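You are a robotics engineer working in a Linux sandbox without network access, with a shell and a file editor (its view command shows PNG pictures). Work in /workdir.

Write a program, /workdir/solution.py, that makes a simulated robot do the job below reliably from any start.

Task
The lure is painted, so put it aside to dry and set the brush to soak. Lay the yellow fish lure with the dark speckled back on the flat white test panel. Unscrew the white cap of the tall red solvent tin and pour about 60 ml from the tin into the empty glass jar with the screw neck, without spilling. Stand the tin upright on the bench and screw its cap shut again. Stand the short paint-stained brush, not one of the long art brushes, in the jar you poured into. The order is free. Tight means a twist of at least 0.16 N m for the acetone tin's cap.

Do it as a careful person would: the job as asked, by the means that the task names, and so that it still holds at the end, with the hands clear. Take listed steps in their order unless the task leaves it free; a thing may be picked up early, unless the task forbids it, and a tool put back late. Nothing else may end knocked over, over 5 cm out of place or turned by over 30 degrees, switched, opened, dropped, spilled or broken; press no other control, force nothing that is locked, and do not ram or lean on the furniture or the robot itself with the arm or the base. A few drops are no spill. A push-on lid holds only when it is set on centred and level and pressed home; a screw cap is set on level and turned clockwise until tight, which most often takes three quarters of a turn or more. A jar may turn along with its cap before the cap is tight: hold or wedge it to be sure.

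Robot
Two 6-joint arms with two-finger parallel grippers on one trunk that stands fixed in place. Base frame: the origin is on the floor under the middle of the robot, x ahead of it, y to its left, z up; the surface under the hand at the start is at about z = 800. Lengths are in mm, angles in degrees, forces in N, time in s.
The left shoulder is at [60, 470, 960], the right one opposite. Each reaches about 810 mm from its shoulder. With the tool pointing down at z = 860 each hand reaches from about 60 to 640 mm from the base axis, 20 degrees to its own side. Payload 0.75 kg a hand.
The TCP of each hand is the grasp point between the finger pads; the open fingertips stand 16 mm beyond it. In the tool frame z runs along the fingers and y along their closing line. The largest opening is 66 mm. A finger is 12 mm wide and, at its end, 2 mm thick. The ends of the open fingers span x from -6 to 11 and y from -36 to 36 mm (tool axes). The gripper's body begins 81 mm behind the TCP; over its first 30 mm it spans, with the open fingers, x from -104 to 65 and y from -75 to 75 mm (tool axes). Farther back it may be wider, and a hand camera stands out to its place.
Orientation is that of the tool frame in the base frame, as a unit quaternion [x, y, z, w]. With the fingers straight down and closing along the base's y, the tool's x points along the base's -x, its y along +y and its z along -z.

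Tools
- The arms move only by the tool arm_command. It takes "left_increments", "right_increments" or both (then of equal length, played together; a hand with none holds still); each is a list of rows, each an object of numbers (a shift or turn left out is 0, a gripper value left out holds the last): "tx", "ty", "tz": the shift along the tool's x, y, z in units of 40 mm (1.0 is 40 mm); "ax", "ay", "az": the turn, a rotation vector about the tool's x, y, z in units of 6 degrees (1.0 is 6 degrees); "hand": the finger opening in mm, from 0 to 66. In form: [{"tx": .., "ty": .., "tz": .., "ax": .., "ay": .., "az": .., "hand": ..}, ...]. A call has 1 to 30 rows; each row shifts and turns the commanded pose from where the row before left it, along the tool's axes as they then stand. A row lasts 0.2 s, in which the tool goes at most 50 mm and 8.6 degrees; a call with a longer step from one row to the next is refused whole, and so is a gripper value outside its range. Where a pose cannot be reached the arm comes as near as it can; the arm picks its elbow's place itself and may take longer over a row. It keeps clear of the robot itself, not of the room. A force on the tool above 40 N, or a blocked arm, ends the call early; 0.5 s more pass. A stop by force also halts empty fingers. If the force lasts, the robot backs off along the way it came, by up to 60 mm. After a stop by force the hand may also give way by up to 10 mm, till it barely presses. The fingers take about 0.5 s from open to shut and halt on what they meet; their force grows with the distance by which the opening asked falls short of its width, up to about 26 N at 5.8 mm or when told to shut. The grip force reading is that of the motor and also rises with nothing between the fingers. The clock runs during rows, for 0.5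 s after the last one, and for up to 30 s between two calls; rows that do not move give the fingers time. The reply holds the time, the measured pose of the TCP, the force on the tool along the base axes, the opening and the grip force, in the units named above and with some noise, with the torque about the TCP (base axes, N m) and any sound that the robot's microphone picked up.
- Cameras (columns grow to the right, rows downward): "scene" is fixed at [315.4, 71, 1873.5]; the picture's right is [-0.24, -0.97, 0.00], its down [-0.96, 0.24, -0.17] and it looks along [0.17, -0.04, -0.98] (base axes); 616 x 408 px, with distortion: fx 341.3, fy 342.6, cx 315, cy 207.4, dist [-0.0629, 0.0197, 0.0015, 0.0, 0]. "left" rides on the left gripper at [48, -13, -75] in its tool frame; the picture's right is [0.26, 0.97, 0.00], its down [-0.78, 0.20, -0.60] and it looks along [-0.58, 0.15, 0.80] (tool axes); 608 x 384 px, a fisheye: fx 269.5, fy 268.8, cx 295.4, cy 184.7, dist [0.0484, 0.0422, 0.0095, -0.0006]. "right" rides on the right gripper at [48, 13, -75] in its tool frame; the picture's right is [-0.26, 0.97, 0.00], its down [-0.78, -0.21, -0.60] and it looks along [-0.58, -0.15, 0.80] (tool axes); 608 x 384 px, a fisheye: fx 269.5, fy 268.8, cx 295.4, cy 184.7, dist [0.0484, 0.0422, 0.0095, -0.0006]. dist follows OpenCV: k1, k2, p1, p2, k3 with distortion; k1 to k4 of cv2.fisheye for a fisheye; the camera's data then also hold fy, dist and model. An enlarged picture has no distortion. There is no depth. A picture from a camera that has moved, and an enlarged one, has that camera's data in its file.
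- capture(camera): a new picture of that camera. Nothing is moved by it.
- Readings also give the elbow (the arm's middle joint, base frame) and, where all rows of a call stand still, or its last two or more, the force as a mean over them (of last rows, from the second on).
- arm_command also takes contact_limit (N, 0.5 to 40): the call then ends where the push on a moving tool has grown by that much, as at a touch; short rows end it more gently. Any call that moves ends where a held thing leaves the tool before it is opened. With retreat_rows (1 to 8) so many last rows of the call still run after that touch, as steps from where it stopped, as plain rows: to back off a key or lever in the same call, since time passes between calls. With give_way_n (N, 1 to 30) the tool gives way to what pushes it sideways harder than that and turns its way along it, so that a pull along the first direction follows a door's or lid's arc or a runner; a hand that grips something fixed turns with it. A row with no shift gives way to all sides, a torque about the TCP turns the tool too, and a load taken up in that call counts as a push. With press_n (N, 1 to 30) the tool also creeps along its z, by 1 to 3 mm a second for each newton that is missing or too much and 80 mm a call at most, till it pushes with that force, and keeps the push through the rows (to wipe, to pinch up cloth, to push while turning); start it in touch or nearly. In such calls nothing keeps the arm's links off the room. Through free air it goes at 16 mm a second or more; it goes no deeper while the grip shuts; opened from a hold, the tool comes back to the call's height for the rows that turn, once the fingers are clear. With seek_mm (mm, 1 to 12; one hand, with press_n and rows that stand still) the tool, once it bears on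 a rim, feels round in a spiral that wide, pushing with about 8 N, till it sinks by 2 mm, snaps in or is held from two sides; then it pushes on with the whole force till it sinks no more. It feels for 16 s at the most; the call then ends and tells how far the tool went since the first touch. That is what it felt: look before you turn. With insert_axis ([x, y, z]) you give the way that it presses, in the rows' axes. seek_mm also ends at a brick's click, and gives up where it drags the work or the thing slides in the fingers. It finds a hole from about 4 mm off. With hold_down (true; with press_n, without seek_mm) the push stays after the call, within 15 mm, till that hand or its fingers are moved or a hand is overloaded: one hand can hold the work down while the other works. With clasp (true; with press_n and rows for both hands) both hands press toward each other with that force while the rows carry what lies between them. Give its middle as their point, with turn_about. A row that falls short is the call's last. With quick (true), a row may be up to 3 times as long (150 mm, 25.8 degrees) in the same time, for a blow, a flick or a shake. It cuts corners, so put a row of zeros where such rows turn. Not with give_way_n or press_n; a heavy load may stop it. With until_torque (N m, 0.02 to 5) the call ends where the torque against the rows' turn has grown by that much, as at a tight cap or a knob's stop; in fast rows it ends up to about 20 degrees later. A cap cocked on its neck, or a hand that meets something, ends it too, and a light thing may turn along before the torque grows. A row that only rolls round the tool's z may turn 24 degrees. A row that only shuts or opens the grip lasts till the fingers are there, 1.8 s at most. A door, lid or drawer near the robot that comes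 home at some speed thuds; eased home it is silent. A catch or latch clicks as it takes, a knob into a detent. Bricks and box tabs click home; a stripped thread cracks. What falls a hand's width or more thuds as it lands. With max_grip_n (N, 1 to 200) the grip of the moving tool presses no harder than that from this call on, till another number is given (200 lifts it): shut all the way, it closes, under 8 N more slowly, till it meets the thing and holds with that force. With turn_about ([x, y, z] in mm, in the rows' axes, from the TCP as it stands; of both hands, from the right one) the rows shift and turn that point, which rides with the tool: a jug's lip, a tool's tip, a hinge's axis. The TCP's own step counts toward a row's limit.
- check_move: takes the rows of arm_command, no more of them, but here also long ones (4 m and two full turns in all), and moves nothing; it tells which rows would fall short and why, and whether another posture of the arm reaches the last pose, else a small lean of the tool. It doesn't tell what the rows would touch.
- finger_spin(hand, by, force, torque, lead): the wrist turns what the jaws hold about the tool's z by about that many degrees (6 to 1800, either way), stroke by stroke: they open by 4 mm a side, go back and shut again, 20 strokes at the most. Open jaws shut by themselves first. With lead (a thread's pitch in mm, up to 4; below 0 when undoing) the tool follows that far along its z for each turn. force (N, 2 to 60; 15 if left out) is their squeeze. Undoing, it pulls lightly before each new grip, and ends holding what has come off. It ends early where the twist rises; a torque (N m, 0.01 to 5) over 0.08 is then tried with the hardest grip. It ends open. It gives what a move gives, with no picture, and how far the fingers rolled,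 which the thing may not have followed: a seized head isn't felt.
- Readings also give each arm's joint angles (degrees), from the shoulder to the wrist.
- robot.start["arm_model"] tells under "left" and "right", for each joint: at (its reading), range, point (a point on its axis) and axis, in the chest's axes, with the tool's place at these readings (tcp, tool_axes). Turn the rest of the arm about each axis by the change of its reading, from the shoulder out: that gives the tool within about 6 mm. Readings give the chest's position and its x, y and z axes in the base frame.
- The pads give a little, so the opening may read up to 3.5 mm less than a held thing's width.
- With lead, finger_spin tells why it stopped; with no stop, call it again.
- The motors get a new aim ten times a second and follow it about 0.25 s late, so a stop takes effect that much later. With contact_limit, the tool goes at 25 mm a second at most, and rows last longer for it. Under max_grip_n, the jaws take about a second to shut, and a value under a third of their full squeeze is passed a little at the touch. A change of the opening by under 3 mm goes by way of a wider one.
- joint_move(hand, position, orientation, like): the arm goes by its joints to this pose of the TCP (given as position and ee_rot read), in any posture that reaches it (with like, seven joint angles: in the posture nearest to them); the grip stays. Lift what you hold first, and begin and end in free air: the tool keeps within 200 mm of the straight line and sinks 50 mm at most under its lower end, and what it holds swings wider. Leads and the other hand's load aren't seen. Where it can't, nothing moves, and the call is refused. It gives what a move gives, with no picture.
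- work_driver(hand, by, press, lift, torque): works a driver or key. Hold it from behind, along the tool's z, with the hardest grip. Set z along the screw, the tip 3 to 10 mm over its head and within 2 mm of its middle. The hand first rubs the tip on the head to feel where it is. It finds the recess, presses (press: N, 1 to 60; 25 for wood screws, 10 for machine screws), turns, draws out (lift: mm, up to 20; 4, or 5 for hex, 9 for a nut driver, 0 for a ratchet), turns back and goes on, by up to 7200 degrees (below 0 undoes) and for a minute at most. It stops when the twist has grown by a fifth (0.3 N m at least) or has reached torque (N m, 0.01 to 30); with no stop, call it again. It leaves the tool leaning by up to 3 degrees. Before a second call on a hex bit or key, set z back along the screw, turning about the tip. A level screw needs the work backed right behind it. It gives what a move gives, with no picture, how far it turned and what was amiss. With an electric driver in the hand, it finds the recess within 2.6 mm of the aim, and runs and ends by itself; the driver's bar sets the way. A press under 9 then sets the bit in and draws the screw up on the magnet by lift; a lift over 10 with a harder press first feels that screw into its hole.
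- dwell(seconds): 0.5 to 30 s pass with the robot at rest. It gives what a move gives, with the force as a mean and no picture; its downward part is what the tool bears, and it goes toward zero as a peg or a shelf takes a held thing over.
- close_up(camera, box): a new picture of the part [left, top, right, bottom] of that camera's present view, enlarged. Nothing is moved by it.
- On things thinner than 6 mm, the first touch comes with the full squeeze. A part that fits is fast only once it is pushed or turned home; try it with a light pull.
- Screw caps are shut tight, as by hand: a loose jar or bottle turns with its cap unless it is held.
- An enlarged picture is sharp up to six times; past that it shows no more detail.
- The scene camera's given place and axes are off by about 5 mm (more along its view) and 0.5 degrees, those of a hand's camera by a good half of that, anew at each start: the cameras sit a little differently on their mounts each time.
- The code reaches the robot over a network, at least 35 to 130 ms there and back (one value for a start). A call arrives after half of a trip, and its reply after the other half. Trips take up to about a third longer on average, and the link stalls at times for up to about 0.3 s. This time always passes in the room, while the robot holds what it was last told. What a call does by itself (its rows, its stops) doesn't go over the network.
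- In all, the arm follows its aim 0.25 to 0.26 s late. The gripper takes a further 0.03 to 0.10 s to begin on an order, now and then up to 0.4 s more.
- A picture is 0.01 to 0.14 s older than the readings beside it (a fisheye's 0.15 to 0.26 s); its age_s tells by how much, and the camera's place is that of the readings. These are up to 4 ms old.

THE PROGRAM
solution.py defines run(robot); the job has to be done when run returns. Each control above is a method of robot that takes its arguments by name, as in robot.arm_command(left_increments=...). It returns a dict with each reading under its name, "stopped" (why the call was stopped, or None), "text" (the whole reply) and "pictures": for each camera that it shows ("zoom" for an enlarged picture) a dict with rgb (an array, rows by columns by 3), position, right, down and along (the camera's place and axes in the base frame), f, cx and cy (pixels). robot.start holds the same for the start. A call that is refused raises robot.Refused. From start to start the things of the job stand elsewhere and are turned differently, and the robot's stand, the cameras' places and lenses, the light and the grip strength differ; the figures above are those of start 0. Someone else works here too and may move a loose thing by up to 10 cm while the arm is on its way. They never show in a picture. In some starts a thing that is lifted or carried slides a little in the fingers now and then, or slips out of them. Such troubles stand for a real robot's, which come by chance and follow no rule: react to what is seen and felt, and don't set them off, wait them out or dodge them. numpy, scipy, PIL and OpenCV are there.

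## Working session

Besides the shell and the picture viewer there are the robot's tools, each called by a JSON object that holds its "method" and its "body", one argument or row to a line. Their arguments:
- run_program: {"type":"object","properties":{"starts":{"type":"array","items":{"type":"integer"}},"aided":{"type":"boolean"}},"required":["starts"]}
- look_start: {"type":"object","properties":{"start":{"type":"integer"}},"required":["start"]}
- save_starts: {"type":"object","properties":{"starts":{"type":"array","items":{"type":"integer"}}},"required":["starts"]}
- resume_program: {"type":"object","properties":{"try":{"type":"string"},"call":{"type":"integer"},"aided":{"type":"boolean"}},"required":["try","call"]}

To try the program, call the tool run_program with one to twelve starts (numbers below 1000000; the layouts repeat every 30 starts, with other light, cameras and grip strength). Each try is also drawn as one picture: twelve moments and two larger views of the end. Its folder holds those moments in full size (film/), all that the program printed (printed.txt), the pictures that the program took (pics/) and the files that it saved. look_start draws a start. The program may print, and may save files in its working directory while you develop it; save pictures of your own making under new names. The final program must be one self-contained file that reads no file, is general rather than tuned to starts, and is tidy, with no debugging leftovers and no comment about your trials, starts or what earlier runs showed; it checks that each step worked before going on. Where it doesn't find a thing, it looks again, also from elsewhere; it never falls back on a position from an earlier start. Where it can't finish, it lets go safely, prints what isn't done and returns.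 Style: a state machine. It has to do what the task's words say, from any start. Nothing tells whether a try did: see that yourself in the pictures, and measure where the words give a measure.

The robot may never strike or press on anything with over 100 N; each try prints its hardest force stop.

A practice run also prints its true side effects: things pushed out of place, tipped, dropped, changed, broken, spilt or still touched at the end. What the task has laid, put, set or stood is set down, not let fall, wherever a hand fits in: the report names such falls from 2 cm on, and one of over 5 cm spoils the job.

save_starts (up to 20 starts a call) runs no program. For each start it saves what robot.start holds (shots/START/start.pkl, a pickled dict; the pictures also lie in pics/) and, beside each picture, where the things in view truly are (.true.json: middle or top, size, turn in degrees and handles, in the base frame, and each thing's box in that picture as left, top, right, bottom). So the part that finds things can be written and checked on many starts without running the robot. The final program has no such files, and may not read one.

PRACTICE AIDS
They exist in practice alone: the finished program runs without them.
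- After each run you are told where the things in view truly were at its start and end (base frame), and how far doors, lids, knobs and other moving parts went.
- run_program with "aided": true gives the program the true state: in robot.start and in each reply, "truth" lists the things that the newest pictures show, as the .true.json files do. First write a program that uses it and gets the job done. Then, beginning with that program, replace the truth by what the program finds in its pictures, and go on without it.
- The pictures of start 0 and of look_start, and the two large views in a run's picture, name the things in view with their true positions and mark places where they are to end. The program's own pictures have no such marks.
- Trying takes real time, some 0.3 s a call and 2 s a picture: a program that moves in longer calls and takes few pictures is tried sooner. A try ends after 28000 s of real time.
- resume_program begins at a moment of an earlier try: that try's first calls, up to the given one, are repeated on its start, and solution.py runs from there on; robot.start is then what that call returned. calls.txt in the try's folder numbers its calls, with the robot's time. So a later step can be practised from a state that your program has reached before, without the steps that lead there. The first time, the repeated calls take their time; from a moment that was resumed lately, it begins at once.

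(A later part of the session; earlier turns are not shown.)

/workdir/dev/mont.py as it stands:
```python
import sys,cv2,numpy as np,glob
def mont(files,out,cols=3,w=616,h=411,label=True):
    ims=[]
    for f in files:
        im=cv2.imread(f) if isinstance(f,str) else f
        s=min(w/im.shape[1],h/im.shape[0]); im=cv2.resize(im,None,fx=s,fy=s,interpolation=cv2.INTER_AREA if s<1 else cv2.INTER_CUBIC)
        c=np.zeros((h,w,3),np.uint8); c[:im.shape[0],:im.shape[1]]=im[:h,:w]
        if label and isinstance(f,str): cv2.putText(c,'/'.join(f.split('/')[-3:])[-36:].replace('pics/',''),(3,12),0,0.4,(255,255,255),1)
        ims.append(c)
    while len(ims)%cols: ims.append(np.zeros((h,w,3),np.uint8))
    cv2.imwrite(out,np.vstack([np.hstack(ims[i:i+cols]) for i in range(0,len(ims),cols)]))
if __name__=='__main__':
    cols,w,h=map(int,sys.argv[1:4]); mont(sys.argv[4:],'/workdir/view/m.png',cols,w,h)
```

```bash
cd /workdir && cat src/20_arm.py src/30_space.py
```

```text
# ---------------------------------------------------------------- arms and cameras

class Link:
    """The robot, with its newest readings."""

    def __init__(self, robot):
        self.robot, self.readings, self.arms = robot, robot.start, []

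    def call(self, name, **arguments):
        try:
            reply = getattr(self.robot, name)(**arguments)
        except self.robot.Refused as refusal:
            raise Refusal(f"{name} was refused: {refusal}") from refusal
        if "t" in reply:
            self.readings = reply
        if reply.get("stopped"):
            for arm in self.arms:
                arm.resync()
        return reply


class Arm:
    """One arm, commanded in true poses: it allows for zero errors, sag and friction."""

    def __init__(self, link, rig, side):
        self.link, self.rig, self.side, self.chain = link, rig, side, rig.chains[side]
        self.drift = np.zeros(6)    # the way each joint last moved, -1 to 1
        self.bias = np.zeros(6)     # lag that the friction model leaves unexplained
        self.held = None            # the name of the thing in the hand
        self.hold = pose()          # its pose in the tool frame
        self.firm = 0.0             # the least opening at which it can still be there
        self.resync()
        link.arms.append(self)

    def reading(self, name):
        return self.link.readings[f"{self.side}_{name}"]

    @property
    def width(self):
        return self.reading("grip_width")

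    @property
    def q(self):
        return np.delete(np.array(self.reading("joint angles"), float), 2)

    @property
    def read(self):
        return pose(self.reading("position"), Rotation.from_quat(self.reading("ee_rot")).as_matrix())

    @property
    def T(self):
        """The true pose of the tool."""
        return self.rig.tool(self.side, self.q, self.read)

    @property
    def load(self):
        """The pose of the thing in the hand."""
        return self.T @ self.hold

    def holding(self):
        return bool(self.held) and self.width > self.firm

    def check_hold(self):
        if not self.holding():
            raise Trouble(f"the {self.side} hand has lost its load")

    def forward(self, q):
        return self.chain.forward(q + self.rig.offsets(self.side))

    def facing(self, point):
        return bearing(point - self.chain.shoulder)

    def solve(self, T, near=None):
        """The joint readings at which the tool truly has this pose."""
        q = self.chain.solve(T, near)
        return None if q is None else q - self.rig.offsets(self.side)

    def order(self, q, drift):
        """The joint angles to ask for, so that joints that move this way come to rest at q."""
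        elbow, wrist, T = self.chain.frames(q)
        out = unit(at_height(wrist - self.chain.shoulder, 0))
        r_elbow, r_wrist, r_tool = (np.array([elbow, wrist, T[:3, 3]]) - self.chain.shoulder) @ out
        load = 2.0 if self.held == "tin" else 0.0
        shoulder = 0.0035 * r_wrist + 0.002 * r_tool + 0.0006 * load * r_tool
        forearm = 0.0003 * load * (r_tool - r_elbow)
        sag = np.array([0, 0.585 * shoulder - 0.14, 0.25 + forearm, 0, 0.0012 * (r_tool - r_wrist), 0])
        friction = np.array([0.22, 0.415 * shoulder + 0.02, 0.38, 0.25, 0.3, 0.28])
        return q - sag + friction * drift - self.bias

    def resync(self):
        """After a stop, the robot's commanded pose is near the measured one."""
        self.goal, self.command, self.anchored = self.q, self.read, False

    def jump(self, q):
        """Goes to a posture by the joints."""
        turned = q - self.q
        self.bias = np.zeros(6)
        self.drift = np.clip(self.drift + turned / 0.3, -1, 1)
        order = self.order(q, self.drift)
        T = self.chain.forward(order)
        reply = self.link.call("joint_move", hand=self.side, position=T[:3, 3].tolist(),
                               orientation=Rotation.from_matrix(T[:3, :3]).as_quat().tolist(),
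                               like=np.insert(order, 2, 0).tolist())
        self.rig.moved(self.side, turned)
        if reply["stopped"]:
            raise Trouble(f"the {self.side} arm was {reply['stopped']}")
        self.goal, self.command, self.anchored = q, T, True

    def rows(self, rows, **options):
        """Plays any number of rows; gives why they were stopped, or None."""
        for first in range(0, len(rows), 30):
            increments = {f"{self.side}_increments": rows[first:first + 30]}
            reply = self.link.call("arm_command", **increments, **options)
            if reply["stopped"]:
                return reply["stopped"]
            if "out of reach" in reply["text"]:
                self.resync()
                return "left short of its aim"
        return None

    def follow(self, postures, rest=0):
        """Passes through postures, one a row, and rests for some rows."""
        rows, begin = [], self.goal
        for index, q in enumerate(postures):
            drift = np.clip(self.drift + (q - self.goal) / 0.12, -1, 1)
            self.bias = self.bias * (drift * self.drift >= 0)
            orders = [self.order(q, drift)]
            if index == 0 and abs(drift - self.drift).max() > 1:
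                orders.insert(0, self.order(self.goal, 0.85 * drift + 0.15 * self.drift))
            for order in orders:
                origin, target = self.command, self.chain.forward(order)
                distance, turn = gap(origin, target)
                count = int(max(distance / 48, turn / 8.4)) + 1
                for i in range(count):
                    T = between(origin, target, (i + 1) / count)
                    step = untwist(inverse(self.command) @ T) / [40, 40, 40, 6, 6, 6]
                    rows.append(dict(zip(("tx", "ty", "tz", "ax", "ay", "az"), step.tolist())))
                    self.command = T
            self.goal, self.drift = q, drift
        rows += [{"tx": 0.0}] * rest
        self.rig.moved(self.side, self.goal - begin)
        stopped = self.rows(rows)
        if stopped:
            raise Trouble(f"the {self.side} arm was {stopped}")

    def travel(self, postures):
        """Passes through postures in free air; by the joints where a straight wrist or elbow upsets rows."""
        self.bias = np.zeros(6)
        straight = np.array([abs(q[4]) < 8 or q[2] < 30 for q in (self.goal, *postures)])
        for crossing, part in groupby(zip(straight[:-1] | straight[1:], postures), key=lambda pair: pair[0]):
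            part = [q for _, q in part]
            with suppress(Refusal):
                while crossing and part:
                    self.jump(part[:6][-1])
                    part = part[6:]
            if part:
                self.follow(part, rest=1)
        q = postures[-1]
        if not self.anchored or abs(self.q - q).max() > 6 or gap(self.T, self.forward(q))[0] > 5:
            with suppress(Refusal):
                self.jump(q)
                self.follow([], rest=1)
        if abs(self.q - q).max() > 12 or gap(self.T, self.forward(q))[0] > 12:
            self.resync()
            raise Trouble(f"the {self.side} arm has not got to its aim")

    def roll(self, by, step, lead=0.0, **options):
        """Turns the tool about its z by step degrees a row, going lead mm along it for each turn."""
        count = int(abs(by) / step) + 1
        self.command = self.command @ twist([0, 0, lead * by / 360, 0, 0, by])
        self.goal = self.solve(self.forward(self.goal) @ twist([0, 0, lead * by / 360, 0, 0, 0]), self.goal)
        self.goal[5] += self.chain.sign * by
        return self.rows([{"az": by / count / 6, "tz": lead * by / 360 / count / 40}] * count, **options)

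    def line(self, poses, step, turn, begin=None):
        """Postures along straight lines through poses; None if the arm can't follow them."""
        q = self.goal if begin is None else begin
        A, postures = self.forward(q), []
        for B in poses:
            distance, turned = gap(A, B)
            count = int(max(distance / step, turned / turn)) + 1
            for i in range(count):
                last, q = q, self.solve(between(A, B, (i + 1) / count), q)
                if q is None or abs(q - last).max() > 45:
                    return None
                postures.append(q)
            A = B
        return postures

    def move(self, *poses, speed=100.0, spin=35.0, rest=0):
        """Goes through poses in straight lines, at speed mm/s and spin degrees/s at most."""
        postures = self.line(poses, 0.2 * speed, 0.2 * spin)
        if postures is None:
            raise Trouble(f"the {self.side} arm can't follow its line")
        self.follow(postures, rest)

    def nudge(self, T):
        """A short step to T that allows for the lag that the joints show now."""
        q = self.solve(T, self.goal)
        if q is None:
            raise Trouble(f"the {self.side} arm can't reach")
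        way = np.sign(q - self.q) * (abs(q - self.q) > [0.1, 0.1, 0.1, 0.2, 0.2, 0.5])
        self.drift = np.where(way, way, self.drift)
        self.bias = self.bias + self.order(self.q, self.drift) - self.chain.solve(self.command, self.q)
        self.bias = np.where(way * self.bias > 0.15, way * 0.15, np.clip(self.bias, -2, 2))
        self.goal = self.q
        self.follow(np.linspace(self.q, np.where(way, q, self.q), 3))

    def settle(self, T, within=2.0, tries=3):
        """Corrects by the readings till the tool rests at T."""
        for _ in range(tries):
            if gap(self.T, T)[0] > within:
                self.nudge(T)

    def sink(self, T, speed=70.0):
        """Comes down to T from above, correcting on the way."""
        self.move(shifted(T, 9 * UP), speed=speed)
        self.nudge(T)

    def touch(self, step, depth, lag=4.0):
        """Goes down in steps, by depth at most, till the tool stays behind by lag or meets a force."""
        begin, height, force = self.forward(self.goal), self.T[2, 3], self.reading("contact_force")[2]
        for down in np.arange(step, depth, step):
            try:
                self.move(shifted(begin, -down * UP))
            except Trouble:
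                return
            behind = self.T[2, 3] - height + down
            if behind > lag or (behind > 0.7 and self.reading("contact_force")[2] > force + 10):
                return

    def stir(self, point, radius):
        """Circles the tool round a point by the wrist alone, which leaves its push as it is."""
        steps = np.eye(6)[3:5]
        levers = [(self.forward(self.goal + step) - self.forward(self.goal))[:2, 3] for step in steps]
        ring = point - self.T[:3, 3] + radius * heading(np.arange(0, 400, 36))
        self.follow(self.goal + np.vstack([ring, ring.mean(0)])[:, :2] @ np.linalg.inv(levers) @ steps)

    def ease(self, lean=0.0):
        """Stops pushing and stays; ready to follow upward (lean 1) or downward (-1)."""
        rising = np.sign(self.solve(shifted(self.T, 5 * UP), self.q) - self.solve(self.T, self.q))
        self.goal, self.bias, self.drift = self.q, np.zeros(6), lean * rising * [0, 1, 1, 0, 0, 0]
        if not self.anchored:
            with suppress(Trouble):
                return self.jump(self.q)
        self.follow([self.goal])

    def grip(self, opening):
        """Sets the fingers; gives why they were stopped, or None."""
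        return self.rows([{"hand": float(min(opening, 66))}, {"tx": 0.0}], max_grip_n=200)


class Eyes:
    """Takes pictures and gives them their true camera poses."""

    def __init__(self, link, rig, arms):
        self.link, self.rig, self.arms = link, rig, arms
        self.latest = {name: View(picture) for name, picture in link.readings["pictures"].items()}

    def place(self, camera, view):
        view.T = self.rig.camera(camera, self.arms[camera].q if camera in self.arms else None, view)
        return view

    def look(self, camera, learn=True):
        view = self.place(camera, View(self.link.call("capture", camera=camera)["pictures"][camera]))
        view.marks = self.rig.learn(camera, self.arms[camera].q, view) if learn and camera in self.arms else 0
        self.latest[camera] = view
        return view

    def zoom(self, camera, points):
        """An enlarged picture of points, from where the camera last looked; None if out of view."""
        whole = self.place(camera, self.latest[camera])
        pixels = whole.project(np.reshape(points, (-1, 3)))
        size = np.array(whole.rgb.shape[1::-1])
        low, high = np.clip(pixels.min(0), 0, size), np.clip(pixels.max(0) + 1, 0, size)
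        if (high - low).min() < 12:
            return None
        reply = self.link.call("close_up", camera=camera, box=np.r_[low, high].astype(int).tolist())
        return self.place(camera, View(reply["pictures"]["zoom"]))
# ---------------------------------------------------------------- room to move

POSTS = {   # things on the bench as upright cylinders: x, y, radius, height
    "lure": [[-62, 0, 24, 25], [-25, 2, 25, 25], [10, 2, 24, 25], [45, 0, 18, 22], [72, 0, 16, 20]],
    "panel": [[x, y, 26, 4] for x in (-30, 30) for y in (-18, 18)],
    "brush": [[x, 0, 12, 7] for x in range(-48, 49, 24)],
    "tin": [[0, 0, 26, 148], [0, 0, 16, 175]],
    "jar": [[0, 0, 36, 82], [0, 0, 31, 100]],
    "cup": [[0, 0, 23, 42]],
}
BALLS = {   # things in a hand as balls: x, y, z, radius
    "lure": [[-76, -2, 10, 12], [-50, 0, 10, 17], [-15, 2, 10, 21], [20, 0, 10, 17], [50, 0, 10, 12], [78, 0, 10, 10]],
    "brush": [[x, 0, 3, 6] for x in range(-54, 55, 18)],
    "tin": [[0, 0, z, 28] for z in (16, 45, 75, 100, 128)] + [[0, 0, 160, 17]],
    "cap": [[0, 0, -10, 18]],
}
FINGER = np.array([[2, 2, 11, 5], [2, 4, -3, 8], [1, 8, -22, 12], [0, 12, -45, 18], [0, 12, -68, 24]])
GRIPPER = [[0, y, -100, 30] for y in (-52, -18, 18, 52)] + [[-86, 0, -118, 36], [0, 0, -145, 38]]
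STAND = 188, 840    # the robot keeps its arms beyond this x or above this z


def placed(T, balls):
    balls = np.array(balls, float)
    return np.column_stack([apply(T, balls[:, :3]), balls[:, 3]])


def apart(balls, others):
    return (norm(balls[:, None, :3] - others[:, :3]) - balls[:, 3:] - others[:, 3]).min()


def outside(side, over):
    """The distance from a block, given those beside and over it."""
    return np.where((side > 0) & (over > 0), np.hypot(side, over), np.maximum(side, over))


def cheapest(options, what):
    """Of pairs of a cost and a choice, the best choice."""
    cost, choice = min(options, key=lambda option: option[0], default=(np.inf, None))
    if cost == np.inf:
        raise Trouble(f"there is no way to {what}")
    return choice


class Space:
    """Knows where things stand, and finds ways past them."""

    def __init__(self, arms):
        self.arms, self.things = arms, {}

    def clearance(self, balls, ignore=()):
        least = np.inf
        for name, T in self.things.items():
            if name not in ignore:
                posts = np.array(POSTS[name.split()[0]], float)
                side = norm(balls[:, None, :2] - posts[:, :2] @ T[:2, :2].T - T[:2, 3]) - posts[:, 2]
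                least = min(least, (outside(side, balls[:, 2:3] - BENCH - posts[:, 3]) - balls[:, 3:]).min())
        return least

    @staticmethod
    def body(arm, q, opening=None, load=None):
        """Balls round the hand and forearm, and balls round the fingers and their load."""
        elbow, wrist, T = arm.chain.frames(q + arm.rig.offsets(arm.side))
        forearm = np.column_stack([np.linspace(wrist, elbow, 6), np.full(6, 42)])
        hand = placed(T, GRIPPER + [[50, 13 * arm.chain.sign, -85, 21]])
        finger = FINGER + [0, (arm.width if opening is None else opening) / 2, 0, 0]
        ends = [placed(T, finger), placed(T, finger * [1, -1, 1, 1])]
        name, hold = load or (arm.held, arm.hold)
        if name:
            ends.append(placed(T @ hold, BALLS[name]))
        return np.vstack([hand, forearm]), np.vstack(ends)

    def room(self, arm, q, ignore=(), opening=None, load=None):
        """The least distance to the things and to the robot's stand, and that of the hand's body to the bench."""
        hand, ends = self.body(arm, q, opening, load)
        read = np.vstack(self.body(arm, q - arm.rig.offsets(arm.side), opening, (None, None)))
        return min(self.clearance(hand), self.clearance(ends, ignore), (hand[:, 2] - hand[:, 3]).min() - BENCH,
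                   (outside(read[:, 0] - STAND[0], read[:, 2] - STAND[1]) - read[:, 3]).min())

    def strain(self, arm, poses, **hand):
        """How awkward or tight these poses are; infinite if one of them can't be taken."""
        q, worst = None, 0.0
        for T in poses:
            last, q = q, arm.solve(T, q)
            if not arm.chain.easy(q) or (last is not None and abs(q - last).max() > 120):
                return np.inf
            room = self.room(arm, q, **hand)
            if room < 5:
                return np.inf
            lacks = np.maximum([25 - room, 25 - abs(q[4]), 0.7 * (65 - q[2]), q[2] - 148, 0.2 * (abs(q[5]) - 150)], 0)
            worst = max(worst, (lacks ** 2).sum() / 10)
        return worst

    def margins(self, arm, postures):
        """The room along a way, with the bench and the other arm."""
        other = next(a for a in self.arms.values() if a is not arm)
        obstacle = np.vstack(self.body(other, other.q))
        rooms = []
        for q in postures:
            balls = np.vstack(self.body(arm, q))
            rooms.append(min(self.clearance(balls), apart(balls, obstacle), (balls[:, 2] - balls[:, 3]).min() - BENCH))
        return np.array(rooms)

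    def rise(self, arm):
        """Goes straight up as far as it takes to get the hand and its load clear."""
        options = []
        for lift in range(0, 141, 20):
            q = arm.solve(shifted(arm.T, lift * UP), arm.q) if lift else arm.q
            if q is not None:
                options.append((lift / 100 - min(15, self.margins(arm, [q])[0]), lift))
        lift = min(options)[1]
        if lift:
            arm.move(shifted(arm.T, lift * UP), speed=70)

    def go(self, arm, q):
        """Takes the arm to a posture by its joints, over what is in the way."""
        def way(first, second):
            stops = [arm.goal, arm.goal - [0, first, 0, 0, 0, 0], q - [0, second, 0, 0, 0, 0], q]
            postures = []
            for a, b in zip(stops, stops[1:]):
                fine = [arm.forward(c) for c in np.linspace(a, b, 9)]
                distance, turn = 8 * np.max([gap(A, B) for A, B in zip(fine, fine[1:])], 0)
                count = np.ceil(max(distance / (30 if arm.held else 44), turn / 8, abs(b - a).max() / 12))
                postures += list(np.linspace(a, b, int(count) + 1)[1:])
            return postures or [q]

        if q is None:
            raise Trouble(f"the {arm.side} arm can't reach")
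        self.rise(arm)
        needed = min(30, self.margins(arm, [arm.goal, q]).min() - 3)
        for lifts in [(0, 0), (8, 0), (0, 8), (8, 8), (18, 8), (8, 18), (18, 18), (30, 18), (18, 30), (40, 40)]:
            postures = way(*lifts)
            if self.margins(arm, postures).min() >= needed:
                arm.travel(postures)
                return
        raise Trouble(f"the {arm.side} arm finds no way")

    def level_way(self, arm, T):
        """The corners of a way that takes the load to the tool pose T without tipping it."""
        for lift in (0, 45, 105):
            corners = [pose(at_height(end[:3, 3], max(T[2, 3] + lift, end[2, 3])), end) for end in (arm.T, T)]
            corners += [T] if lift else []
            rooms = [self.room(arm, q) for q in arm.line(corners, 20, 6) or ()]
            if rooms and min(rooms) >= min(12, self.room(arm, arm.q) - 3, rooms[-1] - 3):
                return corners
        raise Trouble(f"the {arm.side} arm finds no way for its load")
```

```bash
cd /workdir && cat src/15_vision.py src/16_gauge.py; sed -n 100,184p src/10_rig.py; cat dev/use.py dev/fv.py dev/st.sh dev/ln.sh; ls dev runs | head -150
```

```text
# ---------------------------------------------------------------- finding things
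#
# A thing's look is a list of probes. Each probe is a pair of points in the thing's frame whose
# log colours should differ in a given way. The points of a pair move apart with a tolerance.

BRIGHT, RED, BLUE = np.array([[0.3, 0.4, 0.3], [1, -1, 0], [-0.5, -0.5, 1]])
WARM, YELLOW, ANY = np.array([[1.5, -0.5, 0], [0, 1, -1], [0, 0, 0]])
COARSE, FINE = (2.5, 1.5, 1.0, 0.8), (1.5, 1.0, 0.6, 0.4)   # tolerances for the rounds of a fit


def probes(inside, inward, outside, outward, colour):
    return np.stack(np.broadcast_arrays(inside, inward, outside, outward, colour), -2).astype(float)


def edge(points, normals, colour=ANY):
    return probes(points, -normals, points, normals, colour)


def stripe(points, normals, half, colour):
    return np.vstack([probes(points, 0, points + s * half * normals, s * normals, colour) for s in (1, -1)])


def patch(inside, outside, colour):
    return probes(inside, 0, outside, 0, colour)


def circle(radius, z, count, first=0.0, span=360.0):
    normals = heading(first + (np.arange(count) + 0.5) * span / count)
    return radius * normals + z * UP, normals


def curve(xs, ys, z, side):
    """Points of a flat curve, with normals to its left (side 1) or right (side -1)."""
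    points = np.stack(np.broadcast_arrays(xs, ys, float(z)), -1)
    return points, side * np.cross(UP, unit(np.gradient(points, axis=0)))


def lure_look():
    xs = [-80, -70, -55, -35, -15, 0, 20, 40, 60, 78]
    belly = curve(xs, [-4.5, -10.5, -16.5, -18.5, -19, -18.5, -16.5, -12.5, -9, -5], 10, -1)
    flank = curve(xs, [2.5, 7, 9.5, 12, 12.5, 12, 10, 6, 4, 2.5], 16, 1)
    back = curve(xs, [3, 10.5, 15, 19.5, 22.5, 21.5, 17, 11.5, 8, 5], 10, 1)
    ends = edge(np.array([[-83, -2, 10], [81, 0, 10]]), np.array([[-1.0, 0, 0], [1, 0, 0]]), 4 * WARM)
    yellow, green = belly[0] - 6 * belly[1], back[0] - 4 * back[1]
    return np.vstack([edge(*belly, 3 * WARM), edge(*flank, 5 * RED)[3:-2], edge(*back, 4 * WARM)[:1], ends[[0, 0, 1]],
                      patch(yellow, green, [0, 4, 0])[2:8], patch(yellow, back[0] + 6 * back[1], 4 * YELLOW)[1::2],
                      patch(yellow, belly[0] + 8 * belly[1], 4 * YELLOW)[::2]])


def panel_look():
    xs, ys = np.linspace(-44, 44, 6), np.linspace(-32, 32, 6)
    sides = curve(xs, 38, 4, 1), curve(xs, -38, 4, -1), curve(-50.5, ys, 4, 1), curve(50.5, ys, 4, -1)
    return np.vstack([edge(*side, 4 * BRIGHT) for side in sides])


def brush_look():
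    handle = curve([-54, -46, -38, -30, -20, -10, 18, 26, 46, 54], 0, 3, 1)
    ends = np.array([[-58.5, 0, 3], [58.5, 0, 3]]), np.array([[-1.0, 0, 0], [1, 0, 0]])
    stain = curve([2, 4, 6, 8], 0, 3, 1)[0]
    bristles = np.array([[x, y, 3] for x in (50, 54) for y in (-3, 3)])
    return np.vstack([stripe(*handle, np.array([[2.5]] * 8 + [[4.5]] * 2), -2.5 * WARM),
                      edge(*ends, -2.5 * WARM), edge(*ends, -2.5 * WARM),
                      patch(stain, stain - [12, 0, 0], 3 * RED), patch(stain, stain + [16, 0, 0], 3 * RED),
                      patch(bristles, bristles * [-1, 1.5, 1], -2.5 * BRIGHT)])


def tin_look():
    return np.vstack([edge(*circle(15.4, 175, 24), 4 * BRIGHT),
                      patch(circle(8, 175, 12)[0], circle(42, 175, 12)[0], 2 * BRIGHT)])


def open_tin_look():
    return np.vstack([edge(*circle(11.5, 172, 24), -3 * BRIGHT), stripe(*circle(12, 172, 16), 0.6, 4 * BRIGHT),
                      edge(*circle(26, 146, 16))])


def cap_look(count=24, span=120):
    """The cap's top, and the part of its lower rim that faces along x."""
    return np.vstack([edge(*circle(15.1, 0, 48)), edge(*circle(15.5, -19, count, -60, span))])


def flanks(radius, heights, distance, colour=ANY):
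    """The outline of an upright cylinder, seen from that distance along its x axis."""
    sides = heading(np.degrees(np.arccos(radius / distance)) * np.array([1, -1]))
    return np.vstack([edge(radius * sides + z * UP, sides, colour) for z in heights])


def tin_side_look(eye):
    """The tin's outline and red label as seen from the point eye of its frame."""
    distance, arc = norm(eye[:2]), circle(26, 0, 10, -60, 120)[0]
    look = np.vstack([flanks(26, range(20, 125, 10), distance, 3 * RED), flanks(26, range(20, 145, 10), distance),
                      edge(arc + 125 * UP, UP, 3 * RED), edge(arc + 15 * UP, -UP, 3 * RED),
                      patch(arc + 121 * UP, arc + 136 * UP, 3 * RED), patch(arc + 18 * UP, arc + 8 * UP, 3 * RED),
                      flanks(12, (160, 164, 168), distance)])
    look[:, :4] = look[:, :4] @ rot([0, 0, bearing(eye)]).T
    return look


LOOKS = {
    "lure": (lure_look(), 360), "panel": (panel_look(), 180), "brush": (brush_look(), 360),
    "tin": (tin_look(), 0), "open tin": (open_tin_look(), 0),
    "jar": (stripe(*circle(29.4, 100, 32), 0.8, -4 * BRIGHT), 0),
    "cup": (stripe(*circle(20.7, 42, 32), 1.2, 12 * BLUE), 0),
}


# A pose, with the mean score of the worse half of the probes (high if the whole thing shows)
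# and that of the better half (high if part of it shows).
Match = namedtuple("Match", "T whole part")


class Sight:
    """Log colours of one or more pictures from one place; later pictures cover earlier ones."""

    def __init__(self, *views):
        self.layers = [(view, np.log(blur(view.rgb.astype(np.float32), 0.7) + 8)) for view in views]
        self.eye = views[0].eye

    def sample(self, points):
        colours, seen = np.zeros(points.shape, np.float32), np.zeros(points.shape[:2], bool)
        for view, image in self.layers[::-1]:
            few = points.reshape(-1, 3)[::1 + points.size // 3001]
            if view.holds(view.project(few)).any():
                more, inside = view.sample(points, image)
                colours[inside & ~seen] = more[inside & ~seen]
                seen |= inside
            if seen.all():
                break
        return colours, seen

    def scores(self, look, poses, tolerance):
        """How well each probe fits at each pose, from -1 to 1; 0 where it is out of view."""
        local = np.vstack([look[:, 0] + tolerance * look[:, 1], look[:, 2] + tolerance * look[:, 3]])
        colours, seen = self.sample(local @ poses[:, :3, :3].transpose(0, 2, 1) + poses[:, None, :3, 3])
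        n = len(look)
        step = colours[:, :n] - colours[:, n:]
        contrast = np.where(look[:, 4].any(-1), (step * look[:, 4]).sum(-1), 2.5 * norm(step))
        return np.tanh(contrast) * (seen[:, :n] & seen[:, n:])

    def fit(self, look, T, spans, tolerances=COARSE, steps=7, trust=0.0, pivot=(0, 0, 0)):
        """The best match within spans (shifts, and turns about pivot, in the thing's frame) of the pose T.

        A match at the end of a span has to beat one at T by the score trust.
        """
        spans, six, whole, part = np.array(spans, float), np.zeros(6), 0.0, 0.0
        weights = trust / (spans + 1e-6) ** 2
        for tolerance in tolerances:
            axes = [np.linspace(-span, span, steps) if span else [0.0] for span in spans]
            sixes = six + np.stack(np.meshgrid(*axes), -1).reshape(-1, 6)
            poses = np.tile(np.eye(4), (len(sixes), 1, 1))
            poses[:, :3, :3] = Rotation.from_rotvec(np.radians(sixes[:, 3:])).as_matrix()
            poses[:, :3, 3] = sixes[:, :3] + pivot - poses[:, :3, :3] @ pivot
            scores = self.scores(look, T @ poses, tolerance)
            best = (scores.mean(1) - sixes ** 2 @ weights).argmax()
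            worse, better = np.array_split(np.sort(scores[best]), 2)
            six, whole, part = sixes[best], max(whole, worse.mean()), max(part, better.mean())
            spans, steps = spans * 2.7 / (steps - 1), 7
        return Match(T @ poses[best], whole, part)

    def scan(self, look, turn, low, high, count):
        """The likeliest poses of a thing that lies on the bench between the corners low and high."""
        cell, tolerance = (2.0, 4.0) if turn else (1.5, 2.5)
        pairs = np.stack([look[:, 0] + tolerance * look[:, 1], look[:, 2] + tolerance * look[:, 3]], 1)
        pad = int(norm(pairs[..., :2]).max() / cell) + 2
        xs, ys = (low[k] + cell * np.arange(-pad, (high[k] - low[k]) // cell + pad + 1) for k in (0, 1))
        shape, planes = (len(xs) - 2 * pad, len(ys) - 2 * pad), {}
        for z in set(pairs[:, 0, 2]):
            colours, seen = self.sample(grid(xs, ys, BENCH + z))
            colours = np.where(seen[..., None], colours, blur(colours, 6, seen))
            for colour in set(map(tuple, look[pairs[:, 0, 2] == z, 4])):
                planes[z, colour] = blur(colours @ np.float32(colour), 0.6 if turn else 0.4)
        best, best_yaw = np.full(shape, -np.inf), np.zeros(shape)
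        for yaw in np.arange(0, max(turn, 1), 7.5):
            total = np.zeros(shape, np.float32)
            offsets = np.round((pairs @ rot([0, 0, yaw]).T)[..., :2] / cell).astype(int) + pad
            for ((i, j), (k, m)), z, colour in zip(offsets, pairs[:, 0, 2], look[:, 4]):
                plane = planes[z, tuple(colour)]
                step = plane[i:i + shape[0], j:j + shape[1]] - plane[k:k + shape[0], m:m + shape[1]]
                total += np.clip(step, -1, 1, out=step)
            best_yaw[total > best] = yaw
            best = np.maximum(best, total)
        peaks = np.argwhere(best == cv2.dilate(best, np.ones((15, 15))))
        peaks = peaks[np.argsort(-best[peaks[:, 0], peaks[:, 1]])[:count]]
        return [pose([xs[i + pad], ys[j + pad], BENCH], rot([0, 0, best_yaw[i, j]])) for i, j in peaks]

    def search(self, name, low, high, count=5):
        """Matches of the named thing, the best first."""
        look, turn = LOOKS[name]
        found = []
        for T in self.scan(look, turn, low, high, count):
            ways = [T, T @ twist([0, 0, 0, 0, 0, 180])] if turn == 360 else [T]
            spans = [6, 4, 0, 0, 0, 6] if turn else [2, 2, 0, 0, 0, 0]
            found.append(max((self.fit(look, way, spans) for way in ways), key=lambda match: match.whole))
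        return sorted(found, key=lambda match: -match.whole)
class Gauge:
    """Reads the depth of the clear liquid from the side, against a picture of the empty jar."""

    FLOOR, BORE, MENISCUS, CELL = 3.5, 33.5, 0.5, 0.25
    ML_PER_MM = np.pi * BORE ** 2 / 1000

    def __init__(self, foot, sight, balls):
        toward = sight.eye - foot
        look = np.vstack([flanks(36, range(8, 44, 3), norm(toward[:2])),
                          edge(circle(self.BORE, self.FLOOR, 24, 120, 120)[0], UP, 6 * BLUE),
                          edge(circle(self.BORE, self.FLOOR, 16, -50, 100)[0], UP),
                          edge(circle(34, 0, 24, -50, 100)[0], UP)])
        T, _, part = sight.fit(look, flat(foot, bearing(toward)), [0, 9, 5, 0, 0, 0], (0.8, 0.6, 0.5), 29)
        if part < 0.6:
            raise Trouble("the jar does not show from the side")
        self.eye = apply(inverse(T), sight.eye)
        y, z = np.meshgrid(np.arange(-42, 42, self.CELL), np.arange(60, -16, -self.CELL))
        self.plane = apply(T, np.stack([0 * y, y, z], -1))
        self.before, self.seen = self.picture(sight, balls)

    def picture(self, sight, balls):
        """The upright picture of the jar, and which parts of it are not behind one of the balls."""
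        colours, seen = sight.sample(self.plane)
        rays = unit(self.plane - sight.eye)
        for ball in balls:
            seen &= norm(np.cross(rays, ball[:3] - sight.eye)) > ball[3] + 8
        return colours, seen

    def along(self, image, first, heights):
        """The image's mean along an arc of the jar's wall, for each height."""
        d = circle(self.BORE, 0, 40, first, 130)[0] + heights[:, None, None] * UP - self.eye
        points = self.eye - d * (self.eye[0] / d[..., :1])
        pixels = np.stack([points[..., 1] + 42, 60 - points[..., 2]], -1) / self.CELL
        return cv2.remap(image, pixels.astype(np.float32), None, cv2.INTER_LINEAR).mean(1)

    def read(self, sight, balls):
        """The ml in the jar; 0 if no surface shows. The surface is greyer than what it hides."""
        now, seen = self.picture(sight, balls)
        both = shrink(seen & self.seen, 6)
        new, old = (np.tanh((blur(image, 1.2) - blur(image, 5)) @ np.float32(BRIGHT) / 0.08) * both
                    for image in (now, self.before))
        x, y = cv2.minMaxLoc(cv2.matchTemplate(new, old[6:-6, 6:-6], cv2.TM_CCORR_NORMED))[3]
        now = np.roll(now, (6 - y, 6 - x), (0, 1))
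        greyer = np.tanh(blur((now - self.before) @ np.float32(BLUE) * both, 2) / 0.2).clip(0)
        fall = blur(np.roll(greyer, -7, 0) - np.roll(greyer, 7, 0), 3) * shrink(both, 10)
        self.before[~self.seen], self.seen = now[~self.seen], self.seen | seen
        depths = np.arange(0, 36, 0.1)
        heights = self.FLOOR + depths + self.MENISCUS
        scores = 2 * self.along(fall, 115, heights) - self.along(fall, -65, heights)
        return self.ML_PER_MM * depths[scores.argmax()] if scores.max() > 0.6 else 0.0
    MOUNT = [2.5, 2.5, 4, 0.25, 0.25, 0.25]
    FIRST = {"left": 6, "right": 24}

    def __init__(self, chains):
        self.chains = chains
        self.x = np.zeros(42)
        self.P = np.diag(np.array(self.SCENE + 2 * (self.ZERO + self.PLAY + self.MOUNT)) ** 2)
        self.map = None

    def offsets(self, side, x=None):
        x = (self.x if x is None else x)[self.FIRST[side]:]
        return x[:6] + x[6:12]

    def tool(self, side, q, read, x=None):
        """The true pose of something on the hand, from its pose by the readings."""
        chain = self.chains[side]
        return chain.forward(q + self.offsets(side, x)) @ inverse(chain.forward(q)) @ read

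    def camera(self, side, q, view, x=None):
        x = self.x if x is None else x
        if side == "scene":
            return view.given @ twist(x[:6])
        return self.tool(side, q, view.given, x) @ twist(x[self.FIRST[side] + 12:][:6])

    def moved(self, side, turned):
        """The play of a joint is forgotten as it turns."""
        play = self.FIRST[side] + 6 + np.arange(6)
        keep = np.ones(42)
        keep[play] = np.exp(-abs(turned) / 40 - abs(turned).max() / 200)
        self.x, self.P = self.x * keep, self.P * np.outer(keep, keep)
        self.P[play, play] += (1 - keep[play] ** 2) * np.square(self.PLAY)

    def _fit(self, side, q, view, rays, cells, x, scales, weights=None):
        """Robust Gauss-Newton steps from x; gives the state, its information and the rays' misses."""
        prior = np.linalg.inv(self.P)
        part = np.r_[0:6, self.FIRST[side] + np.arange(18)]

        def predicted(values):
            full = x.copy()
            full[part] = values
            return unit(apply(inverse(self.camera(side, q, view, full)), self.map.world(cells, full[:6])))

        J = np.zeros((len(rays), 3, 42))
        J[..., part] = jacobian(predicted, x[part])
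        for scale in scales:
            miss = rays - predicted(x[part])
            if weights is None:
                weights = 1 / (1 + (np.degrees(norm(miss)) / scale) ** 2) ** 2
            weighted = (J * weights[:, None, None]).reshape(-1, 42) / np.radians(scale) ** 2
            information = prior + weighted.T @ J.reshape(-1, 42)
            x = x + np.linalg.solve(information, weighted.T @ miss.ravel() + prior @ (self.x - x))
            weights = None
        return x, information, np.degrees(norm(rays - predicted(x[part])))

    def doubt(self, side, q, view):
        """Standard error of the direction in which a hand camera looks."""
        back = inverse(self.camera(side, q, view))
        J = jacobian(lambda x: rotvec(back @ self.camera(side, q, view, x)), self.x)
        return np.sqrt(np.trace(J @ self.P @ J.T))

    def learn(self, side, q, view):
        """Takes in a hand camera's picture; gives the number of marks matched, 0 if too few."""
        x, doubt = self.x, self.doubt(side, q, view)
        view.T = self.camera(side, q, view)
        if doubt > 1.0:
            rays, cells = self.map.matches(view, x[:6], min(8.0, 1 + 2.5 * doubt), 3)
            if len(rays) < 20:
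                return 0
            targets = unit(apply(inverse(view.T), self.map.world(cells, x[:6])))
            fits = [self._fit(side, q, view, rays, cells, x, [1.2, 1.0, 0.8, 0.6, 0.5, 0.4, 0.3],
                              1.0 * (norm(rays @ turn.T - targets) < np.radians(1.0)))
                    for turn in likely_turns(rays, targets, 8)]
            if not fits:
                return 0
            x = max(fits, key=lambda fit: (fit[2] < 0.3).sum())[0]
            view.T = self.camera(side, q, view, x)
        rays, cells = self.map.matches(view, x[:6], 1.0, 1)
        count = 0
        if len(rays) >= 12:
            x = self._fit(side, q, view, rays, cells, x, [1.5, 1.0, 0.7, 0.5, 0.4])[0]
            x, information, miss = self._fit(side, q, view, rays, cells, x, [0.3, 0.3, 0.3])
            if (miss < 0.3).sum() >= max(25 if doubt > 1.0 else 10, 0.45 * len(rays)):
                self.x, self.P, count = x, np.linalg.inv(information), int((miss < 0.3).sum())
        view.T = self.camera(side, q, view)
        return count
"""writes solution.py as a harness call: python3 dev/use.py [play arguments]"""
import sys,os
os.system('python3 /workdir/dev/build.py')
open('/workdir/solution.py','w').write("import sys; sys.path.insert(0,'/workdir/dev')\nfrom harness import play\ndef run(robot): play(robot%s)\n"%''.join(','+a for a in sys.argv[1:]))
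"""fv.py RUN n1 n2 ... : draws the fits made at those call numbers (RUN may be repeated) -> view/m.png ; vN: plain view N"""
import sys,glob,pickle; sys.path.insert(0,'/workdir/dev')
from sol import *
from mont import mont
def items(run,name):
    out=[]
    with open(glob.glob('/workdir/runs/%s'%run)[0]+'/'+name,'rb') as f:
        while True:
            try: out.append(pickle.load(f))
            except EOFError: return out
def draw(view,look,T,T0=None,size=500,tol=0.8,label='',pad=25):
    P=apply(T,look[:,0]); px=view.project(P); sc=Sight(view).scores(look,T[None],tol)[0]
    H,W=view.rgb.shape[:2]; ok=view.holds(px)
    lo=np.clip(px[ok].min(0)-pad,0,[W,H]).astype(int); hi=np.clip(px[ok].max(0)+pad,0,[W,H]).astype(int)
    s=size/(hi-lo).max(); im=cv2.resize(view.rgb[lo[1]:hi[1],lo[0]:hi[0],::-1].astype(np.uint8),None,fx=s,fy=s,interpolation=cv2.INTER_CUBIC)
    if T0 is not None:
        for p in view.project(apply(T0,look[:,0])): cv2.circle(im,tuple(((p-lo+.5)*s).astype(int).tolist()),1,(255,128,0),-1)
    for p,c in zip(px,sc): cv2.circle(im,tuple(((p-lo+.5)*s).astype(int).tolist()),2,(0,255,0) if c>.5 else (0,220,220) if c>.15 else (0,0,255),-1)
    cv2.putText(im,label,(3,12),0,0.45,(255,0,255),1)
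    return im
if __name__=='__main__':
    ims=[]
    for a in sys.argv[1:]:
        if '_' in a: run=a; F=V=None; continue
        if a[0]=='v':
            V=V or items(run,'views.pkl')
            for v in V:
                if v['n']==int(a[1:]): im=v['view'].rgb[...,::-1].astype(np.uint8).copy(); cv2.putText(im,run+' '+a,(3,14),0,0.5,(255,0,255),1); ims.append(im)
        else:
            F=F or items(run,'fits.pkl')
            ims+=[draw(f['view'],f['look'],f['m'].T,f['T'],label='%s %d'%(run,f['n'])) for f in F if f['n']==int(a)]
    c=min(3,len(ims)) if len(ims)<10 else 4
    mont(ims,'/workdir/view/m.png',c,*((500,400) if c<4 else (400,300)))
#!/bin/bash
# st.sh RUN STATE [lines]: the trace from that state on
awk -v s="STATE $2" 'index($0,s){p=1} p' /workdir/runs/$1/out.txt | head -${3:-30} | sed -E 's/ +/ /g; s/\[ /[/g' | cut -c1-${4:-190}
#!/bin/bash
# ln.sh RUN from to [width]
awk -v a=$2 -v b=$3 '/^  [0-9]+ /{n=$1} n>=a && n<=b' /workdir/runs/$1/out.txt | sed -E 's/ +/ /g; s/\[ /[/g; s/ M[-0-9.]+\/[-0-9.]+//' | cut -c1-${4:-190}
dev:
__pycache__
base.py
build.py
common.py
data.py
ed.py
exp.py
fit1.py
fric.py
fric2.py
fric3.py
fric4.py
fric5.py
fv.py
gshape.py
harness.py
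lev0.py
lev1.py
lev2.py
lev3.py
ln.sh
mont.py
plan0.py
reg0.py
reg1.py
reg_004_start10.pkl
reg_004_start2.pkl
reg_004_start3.pkl
sm.py
sol.py
st.sh
t1.py
t10.py
t11.py
t12.py
t13.py
t14.py
t15.py
t16.py
t17.py
t18.py
t19.py
t2.py
t20.py
t21.py
t22.py
t23.py
t24.py
t25.py
t26.py
t27.py
t28.py
t29.py
t3.py
t30.py
t31.py
t32.py
t33.py
t4.py
t5.py
t6.py
t7.py
t8.py
t9.py
use.py
x1.py
x2.py
x3.py
x4.py
x5.py
x6.py

runs:
003_start1
004_start10
004_start2
004_start3
005_start4
005_start5
006_start16
006_start17
006_start23
007_start17
008_start17
009_start17
010_start17
011_start17
012_start17
013_start30
013_start31
013_start32
013_start33
013_start34
013_start35
013_start36
013_start37
013_start38
013_start39
013_start40
013_start41
014_start17
015_start17
016_start3
017_start12
017_start3
017_start5
017_start8
018_start3
019_start5
020_start5
021_start0
021_start1
021_start10
021_start11
021_start12
021_start2
021_start3
021_start4
021_start6
021_start7
021_start8
021_start9
022_start9
023_start9
024_start4
025_start13
026_start13
026_start14
026_start15
026_start16
026_start18
026_start19
026_start20
026_start21
026_start22
026_start23
026_start24
026_start25
027_start15
028_start15
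029_start14
030_start14
031_start52
032_start26
032_start27
032_start28
032_start29
032_start43
032_start44
```

```bash
cd /workdir && cat dev/harness.py dev/sm.py | head -150; python3 dev/fv.py 042_start100 v116 v118 042_start112 v116 v118 v120; dev/ln.sh 042_start100 610 632 170
```

```text
"""Runs dev/sol.py with logging: out.txt (trace), log.pkl (calls), sNNN_state.pkl (job snapshots), views.pkl"""
import sys; sys.path.insert(0,'/workdir/dev')
import sol, pickle, time, traceback, inspect
from sol import *
np.set_printoptions(precision=1,suppress=True,linewidth=220)
NAMES={'lure':'yellow zander lure','panel':'white test panel','tin':'acetone tin','cap':"acetone tin's cap",'jar':'waste paint jar','brush':'stained paint brush'}
MID={'lure':10,'panel':2,'tin':86,'cap':-9.5,'jar':50,'brush':3}
G=dict(job=None,n=0,truth={},live=False)
def say(*a):
    if G['live']:
        with open('out.txt','a') as f: print(*a,file=f)
def caller(k=2): return '/'.join(f.function for f in inspect.stack(0)[k:k+5][::-1] if f.function not in('call','play','follow','rows','step','work','run','wrap','go_','<genexpr>'))
class Log:
    def __init__(s,robot): s.r=robot; s.start=robot.start; s.Refused=robot.Refused; s.f=open('log.pkl','wb'); say('0',s.see(robot.start))
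    def see(s,r):
        out=''
        for t in r.get('truth',[]):
            for k,v in NAMES.items():
                if t['name']==v:
                    new=[*t['centre'],t['yaw'],t['tilt']]
                    if new!=G['truth'].get(k):
                        out+=' %s%s'%(k,[int(x) for x in new])
                        for A in (G['job'].left,G['job'].right) if G['job'] else ():
                            if A.held==k: out+='e%s'%(np.array(t['centre'])-apply(A.T@A.hold,[0,0,MID[k]])).round().astype(int).tolist()
                    G['truth'][k]=new
        return out.replace(', ',',')
    def __getattr__(s,n):
        def call(**k):
            try: r=getattr(s.r,n)(**k)
            except s.Refused as e: say('REFUSED',n,caller(),e); raise
            G['n']+=1; J=G['job']
            pickle.dump((n,k,{a:b for a,b in r.items() if a!='pictures'},G['n']),s.f); s.f.flush()
            if 't' in r:
                J.link.readings=r; A=J.left if 'left_increments' in k or k.get('hand')=='left' else J.right
                say('  %d %.0f %s %s p%s e%.1f q%s w%.1f F%.0f/%.0f M%.2f/%.2f%s %s'%(G['n'],r['t'],caller(),A.side[0],A.T[:3,3],gap(A.T,A.forward(A.goal))[0],A.q.round().astype(int),A.width,norm(A.reading('contact_force')),A.reading('contact_force')[2],J.left.reading('moment')[2],J.right.reading('moment')[2],s.see(r),' '.join(str(b).replace('; the commanded pose is now the measured one','').replace('stopped in ','') for a,b in r.items() if 'sound' in a or 'heard' in a or (a=='stopped' and b))))
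            else:
                m=s.see(r)
                if m: say('  %d'%G['n'],n,m)
            return r
        return call
def hook(cls,name,after):
    f=getattr(cls,name)
    def wrap(self,*a,**k):
        r=f(self,*a,**k); after(self,r,*a,**k); return r
    setattr(cls,name,wrap)
def keep(self,v,camera,*a,**k):
    if v is None or not G['live']: return
    J=G['job']; who=caller(3)
    if hasattr(v,'marks') and camera!='scene': say('  %d look'%G['n'],who,camera,'marks',v.marks)
    with open('views.pkl','ab') as f: pickle.dump(dict(n=G['n'],who=who,camera=camera,view=v,truth=dict(G['truth']),things=dict(J.things),t=J.link.readings['t'],arms={A.side:dict(T=A.T,hold=A.hold.copy(),held=A.held,q=A.q,w=A.width) for A in (J.left,J.right)}),f)
def fitted(self,m,look,T,*a,**k):
    who=caller(3)
    if G['live'] and 'search' not in who:
        say('    fit',who,'%.2f %.2f'%m[1:],m.T[:3,3],'d',untwist(inverse(T)@m.T))
        with open('fits.pkl','ab') as f: pickle.dump(dict(n=G['n'],who=who,look=look,T=T,m=m,view=self.layers[-1][0]),f)
def searched(self,ms,name,*a,**k):
    if ms: say('    search',name,['%.2f'%m.whole for m in ms[:4]],ms[0].T[:2,3],'%.0f'%bearing(ms[0].T[:3,0]),'err',ms[0].T[:2,3]-G['truth'][name][:2] if name in G['truth'] else '')
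def gauged(self,r,*a,**k):
    if G['live']: R=G['job'].right; say('    GAUGE',[round(float(r),1),0],'tilt %.1f'%angle((R.T@R.hold)[:3,2],UP))
hook(Eyes,'look',keep); hook(Eyes,'zoom',keep); hook(Sight,'fit',fitted); hook(Sight,'search',searched); hook(Gauge,'read',gauged)
_step=Job.step
class Stop(BaseException): pass
def step(self,state):
    rb=self.link.robot; self.link.robot=None
    if G.get('snap',True) and state!='calibrate':
        big=self.overview,self.rig.map
        if G.get('big') is not self.overview: pickle.dump(big,open('big.pkl','wb')); G['big']=self.overview
        self.overview=self.rig.map=None; pickle.dump((self,G['truth']),open('s%03d_%s.pkl'%(G['n'],state),'wb')); self.overview,self.rig.map=big
    self.link.robot=rb
    say('STATE',state,'call',G['n'],'t',self.link.readings['t'],'cpu %.0f'%time.process_time())
    if state==G.get('until'): raise Stop
    try: return _step(self,state)
    except Trouble as e: say('TROUBLE',state,e); raise
    except Exception: say('CRASH',traceback.format_exc()); raise
Job.step=step
def play(robot,snapshot=None,until=None,state=None,fn=None,n=None):
    G['live']=True; G['until']=until; log=Log(robot)
    try:
        if snapshot:
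            d,f=snapshot.split('/'); job,G['truth']=pickle.load(open('/workdir/runs/%s.pkl'%snapshot,'rb')); job.overview,job.rig.map=pickle.load(open('/workdir/runs/%s/big.pkl'%d,'rb'))
            job.link.robot=log; G['n']=int(f[1:4]); G['job']=job
            if 't' in robot.start: job.link.readings=robot.start
            if n: G['n']=n; job.left.resync(); job.right.resync()
            if fn: fn(job)
            else: job.work(state or f[5:])
        else:
            G['job']=Job(log); G['job'].work()
        say('END',G['job'].done,'call',G['n'])
    except Stop: pass
    except Exception: say('CRASH',traceback.format_exc()); print('CRASH')
def labelled(self,r,*a,**k): say('    LABEL',r)
hook(Job,'label_top',labelled)
"""sm.py NNN [starts]: a short summary of each try of a batch"""
import sys,glob,re,numpy as np
for d in sorted(glob.glob('/workdir/runs/%s_start*'%sys.argv[1]),key=lambda s:int(s.split('start')[-1])):
    k=d.split('start')[-1]
    if sys.argv[2:] and k not in sys.argv[2:]: continue
    s=open(d+'/out.txt').read(); T={}; ev=[]; E={}
    for l in s.split('\n'):
        for m in re.finditer(r' (lure|panel|tin|cap|jar|brush)\[([-\d,]+)\](e\[([-\d,]+)\])?',l):
            n=m[1]; v=np.array(m[2].split(','),int)
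            if n in T and not m[3] and n!='cap' and np.linalg.norm(v[:3]-T[n][:3])>(12 if n!='jar' else 1.5): ev.append('%s MOVED %s %s'%(l.split()[0],n,(v-T[n]).tolist()))
            if m[3]:
                e=np.array(m[4].split(','),int)
                if n in E and 'leave_brush' not in l and np.linalg.norm(e-E[n])>6: ev.append('%s SLID %s %s t%d'%(l.split()[0],n,(e-E[n]).tolist(),v[4]))
                E[n]=e
            else: E.pop(n,None)
            T[n]=v
        if l.startswith(('TROUBLE','CRASH','REFUSED')): ev.append(l[:105])
        if 'force on the tool' in l and not l.startswith('TROUBLE'): ev.append('%s FORCE %s %s'%(l.split()[0],l.split()[2],re.search(r'at (\d+) N',l)[1]))
    g=[(round(float(a)),round(float(b))) for a,b in re.findall(r'GAUGE \[([-\d.]+), [-\d.]+\] tilt ([\d.]+)',s) if float(a)>0]
    end=re.search(r'END (.*)',s)
    print(k,'done',len(re.findall("'",end[1]))//2 if end else 'running','ml',' '.join('%d@%d'%x for x in g[-7:]),'| lure',(T['lure'][:3]-T['panel'][:3]).tolist(),'cap',(T['cap'][:3]-T['tin'][:3]).tolist(),'tilt',T['tin'][4],'brush',(T['brush'][:3]-T['jar'][:3]).tolist(),T['brush'][4])
    for x in ev[:14]: print('    ',x)
 610 847 touch/move r p[302.8 -61. 818.7] e0.5 q[61 40 77 -4 72 145] w21.8 F6/5 
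 611 848 touch/move r p[302.7 -61.2 818.2] e0.6 q[61 40 77 -4 72 145] w21.8 F7/5 
 612 848 touch/move r p[302.7 -60.8 816.9] e0.3 q[61 40 78 -4 71 145] w21.8 F7/5 
 613 849 touch/move r p[302.7 -61. 816.5] e0.6 q[61 40 78 -4 71 145] w21.6 F13/9 
 614 850 touch/move r p[302.7 -61. 816.4] e1.2 q[61 40 78 -4 71 145] w21.8 F10/10 
 615 851 touch/move r p[302.8 -61. 816.4] e2.1 q[61 40 78 -4 71 145] w21.8 F10/10 
 616 852 touch/move r p[302.8 -61. 816.4] e3.0 q[61 40 78 -4 71 145] w21.8 F11/11 
 617 852 touch/move r p[302.9 -61. 816.4] e3.9 q[61 40 78 -4 71 145] w22.0 F12/12 
 618 853 pick_brush/ease r p[302.8 -60.7 816.6] e0.9 q[61 40 78 -4 71 145] w21.8 F4/-3 
 619 854 pick_brush/clasp/grip r p[303.1 -60.3 816.7] e1.3 q[61 40 78 -4 71 145] w2.8 F12/0 brush[308,-102,803,-86,0] 
 620 856 pick_brush/move r p[302. -61.3 884.9] e2.3 q[61 34 74 -4 81 144] w2.8 F8/-8 brush[306,-95,838,-86,38]e[1,9,-33] 
STATE soak_brush call 620 t 856.2 cpu 44
 621 860 go/travel r p[389.8 -99.4 994.2] e1.6 q[45 3 116 44 10 129] w2.4 F16/-2 brush[404,-79,942,49,96]e[18,26,-7] 
 622 861 soak_brush/go/travel/jump r p[421. -181.3 1018.3] e92.3 q[41 -6 128 54 -9 127] w2.4 F15/-3 brush[447,-160,970,34,106]e[25,20,-3] 
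 623 863 go/travel r p[426. -296.1 1024.3] e2.1 q[36 -14 139 66 -28 123] w2.4 F15/-1 brush[462,-285,980,11,112]e[30,10,1] 
 fit soak_brush/confirm/shows 0.48 1.00 [422.5 -294.8 800. ] d [0.6 -0.6 0. 0. 0. 0. ]
 625 866 soak_brush/move r p[417.1 -293.4 915.2] e5.3 q[38 6 148 38 -49 160] w2.4 F11/9 brush[472,-277,883,13,138]e[49,15,13] 
STATE leave_brush call 625 t 866.1 cpu 44
 626 867 leave_brush/grip r p[416.2 -293.9 912.9] e3.0 q[38 7 148 38 -49 160] w18.4 F6/5 brush[428,-251,803,-19,9]e[6,41,-65] 
 627 870 leave_brush/move r p[385.7 -299.9 991.1] e2.1 q[42 -16 149 60 -36 134] w18.4 F10/-10 
 628 872 go/travel r p[411. -298.5 1011. ] e2.8 q[29 -18 142 48 -10 136] w18.4 F9/-7 
 629 873 park/go/travel/jump r p[418.1 -329.8 1030.4] e37.4 q[16 -21 134 40 16 133] w18.4 F10/-10 
 630 876 go/travel r p[230.5 -560. 1108.7] e1.4 q[-29 -30 109 2 102 135] w18.4 F10/-10 
TROUBLE leave_brush the brush does not show in the jar
STATE pick_brush call 631 t 875.7 cpu 44
 search jar ['0.72', '0.00', '0.00', '0.00'] [421.9 -294.5] 0 err [-1.1 0.5]
 search brush ['0.79', '0.47', '0.41', '0.31'] [426.9 -251.6] -20 err [-1.1 -0.6]
```

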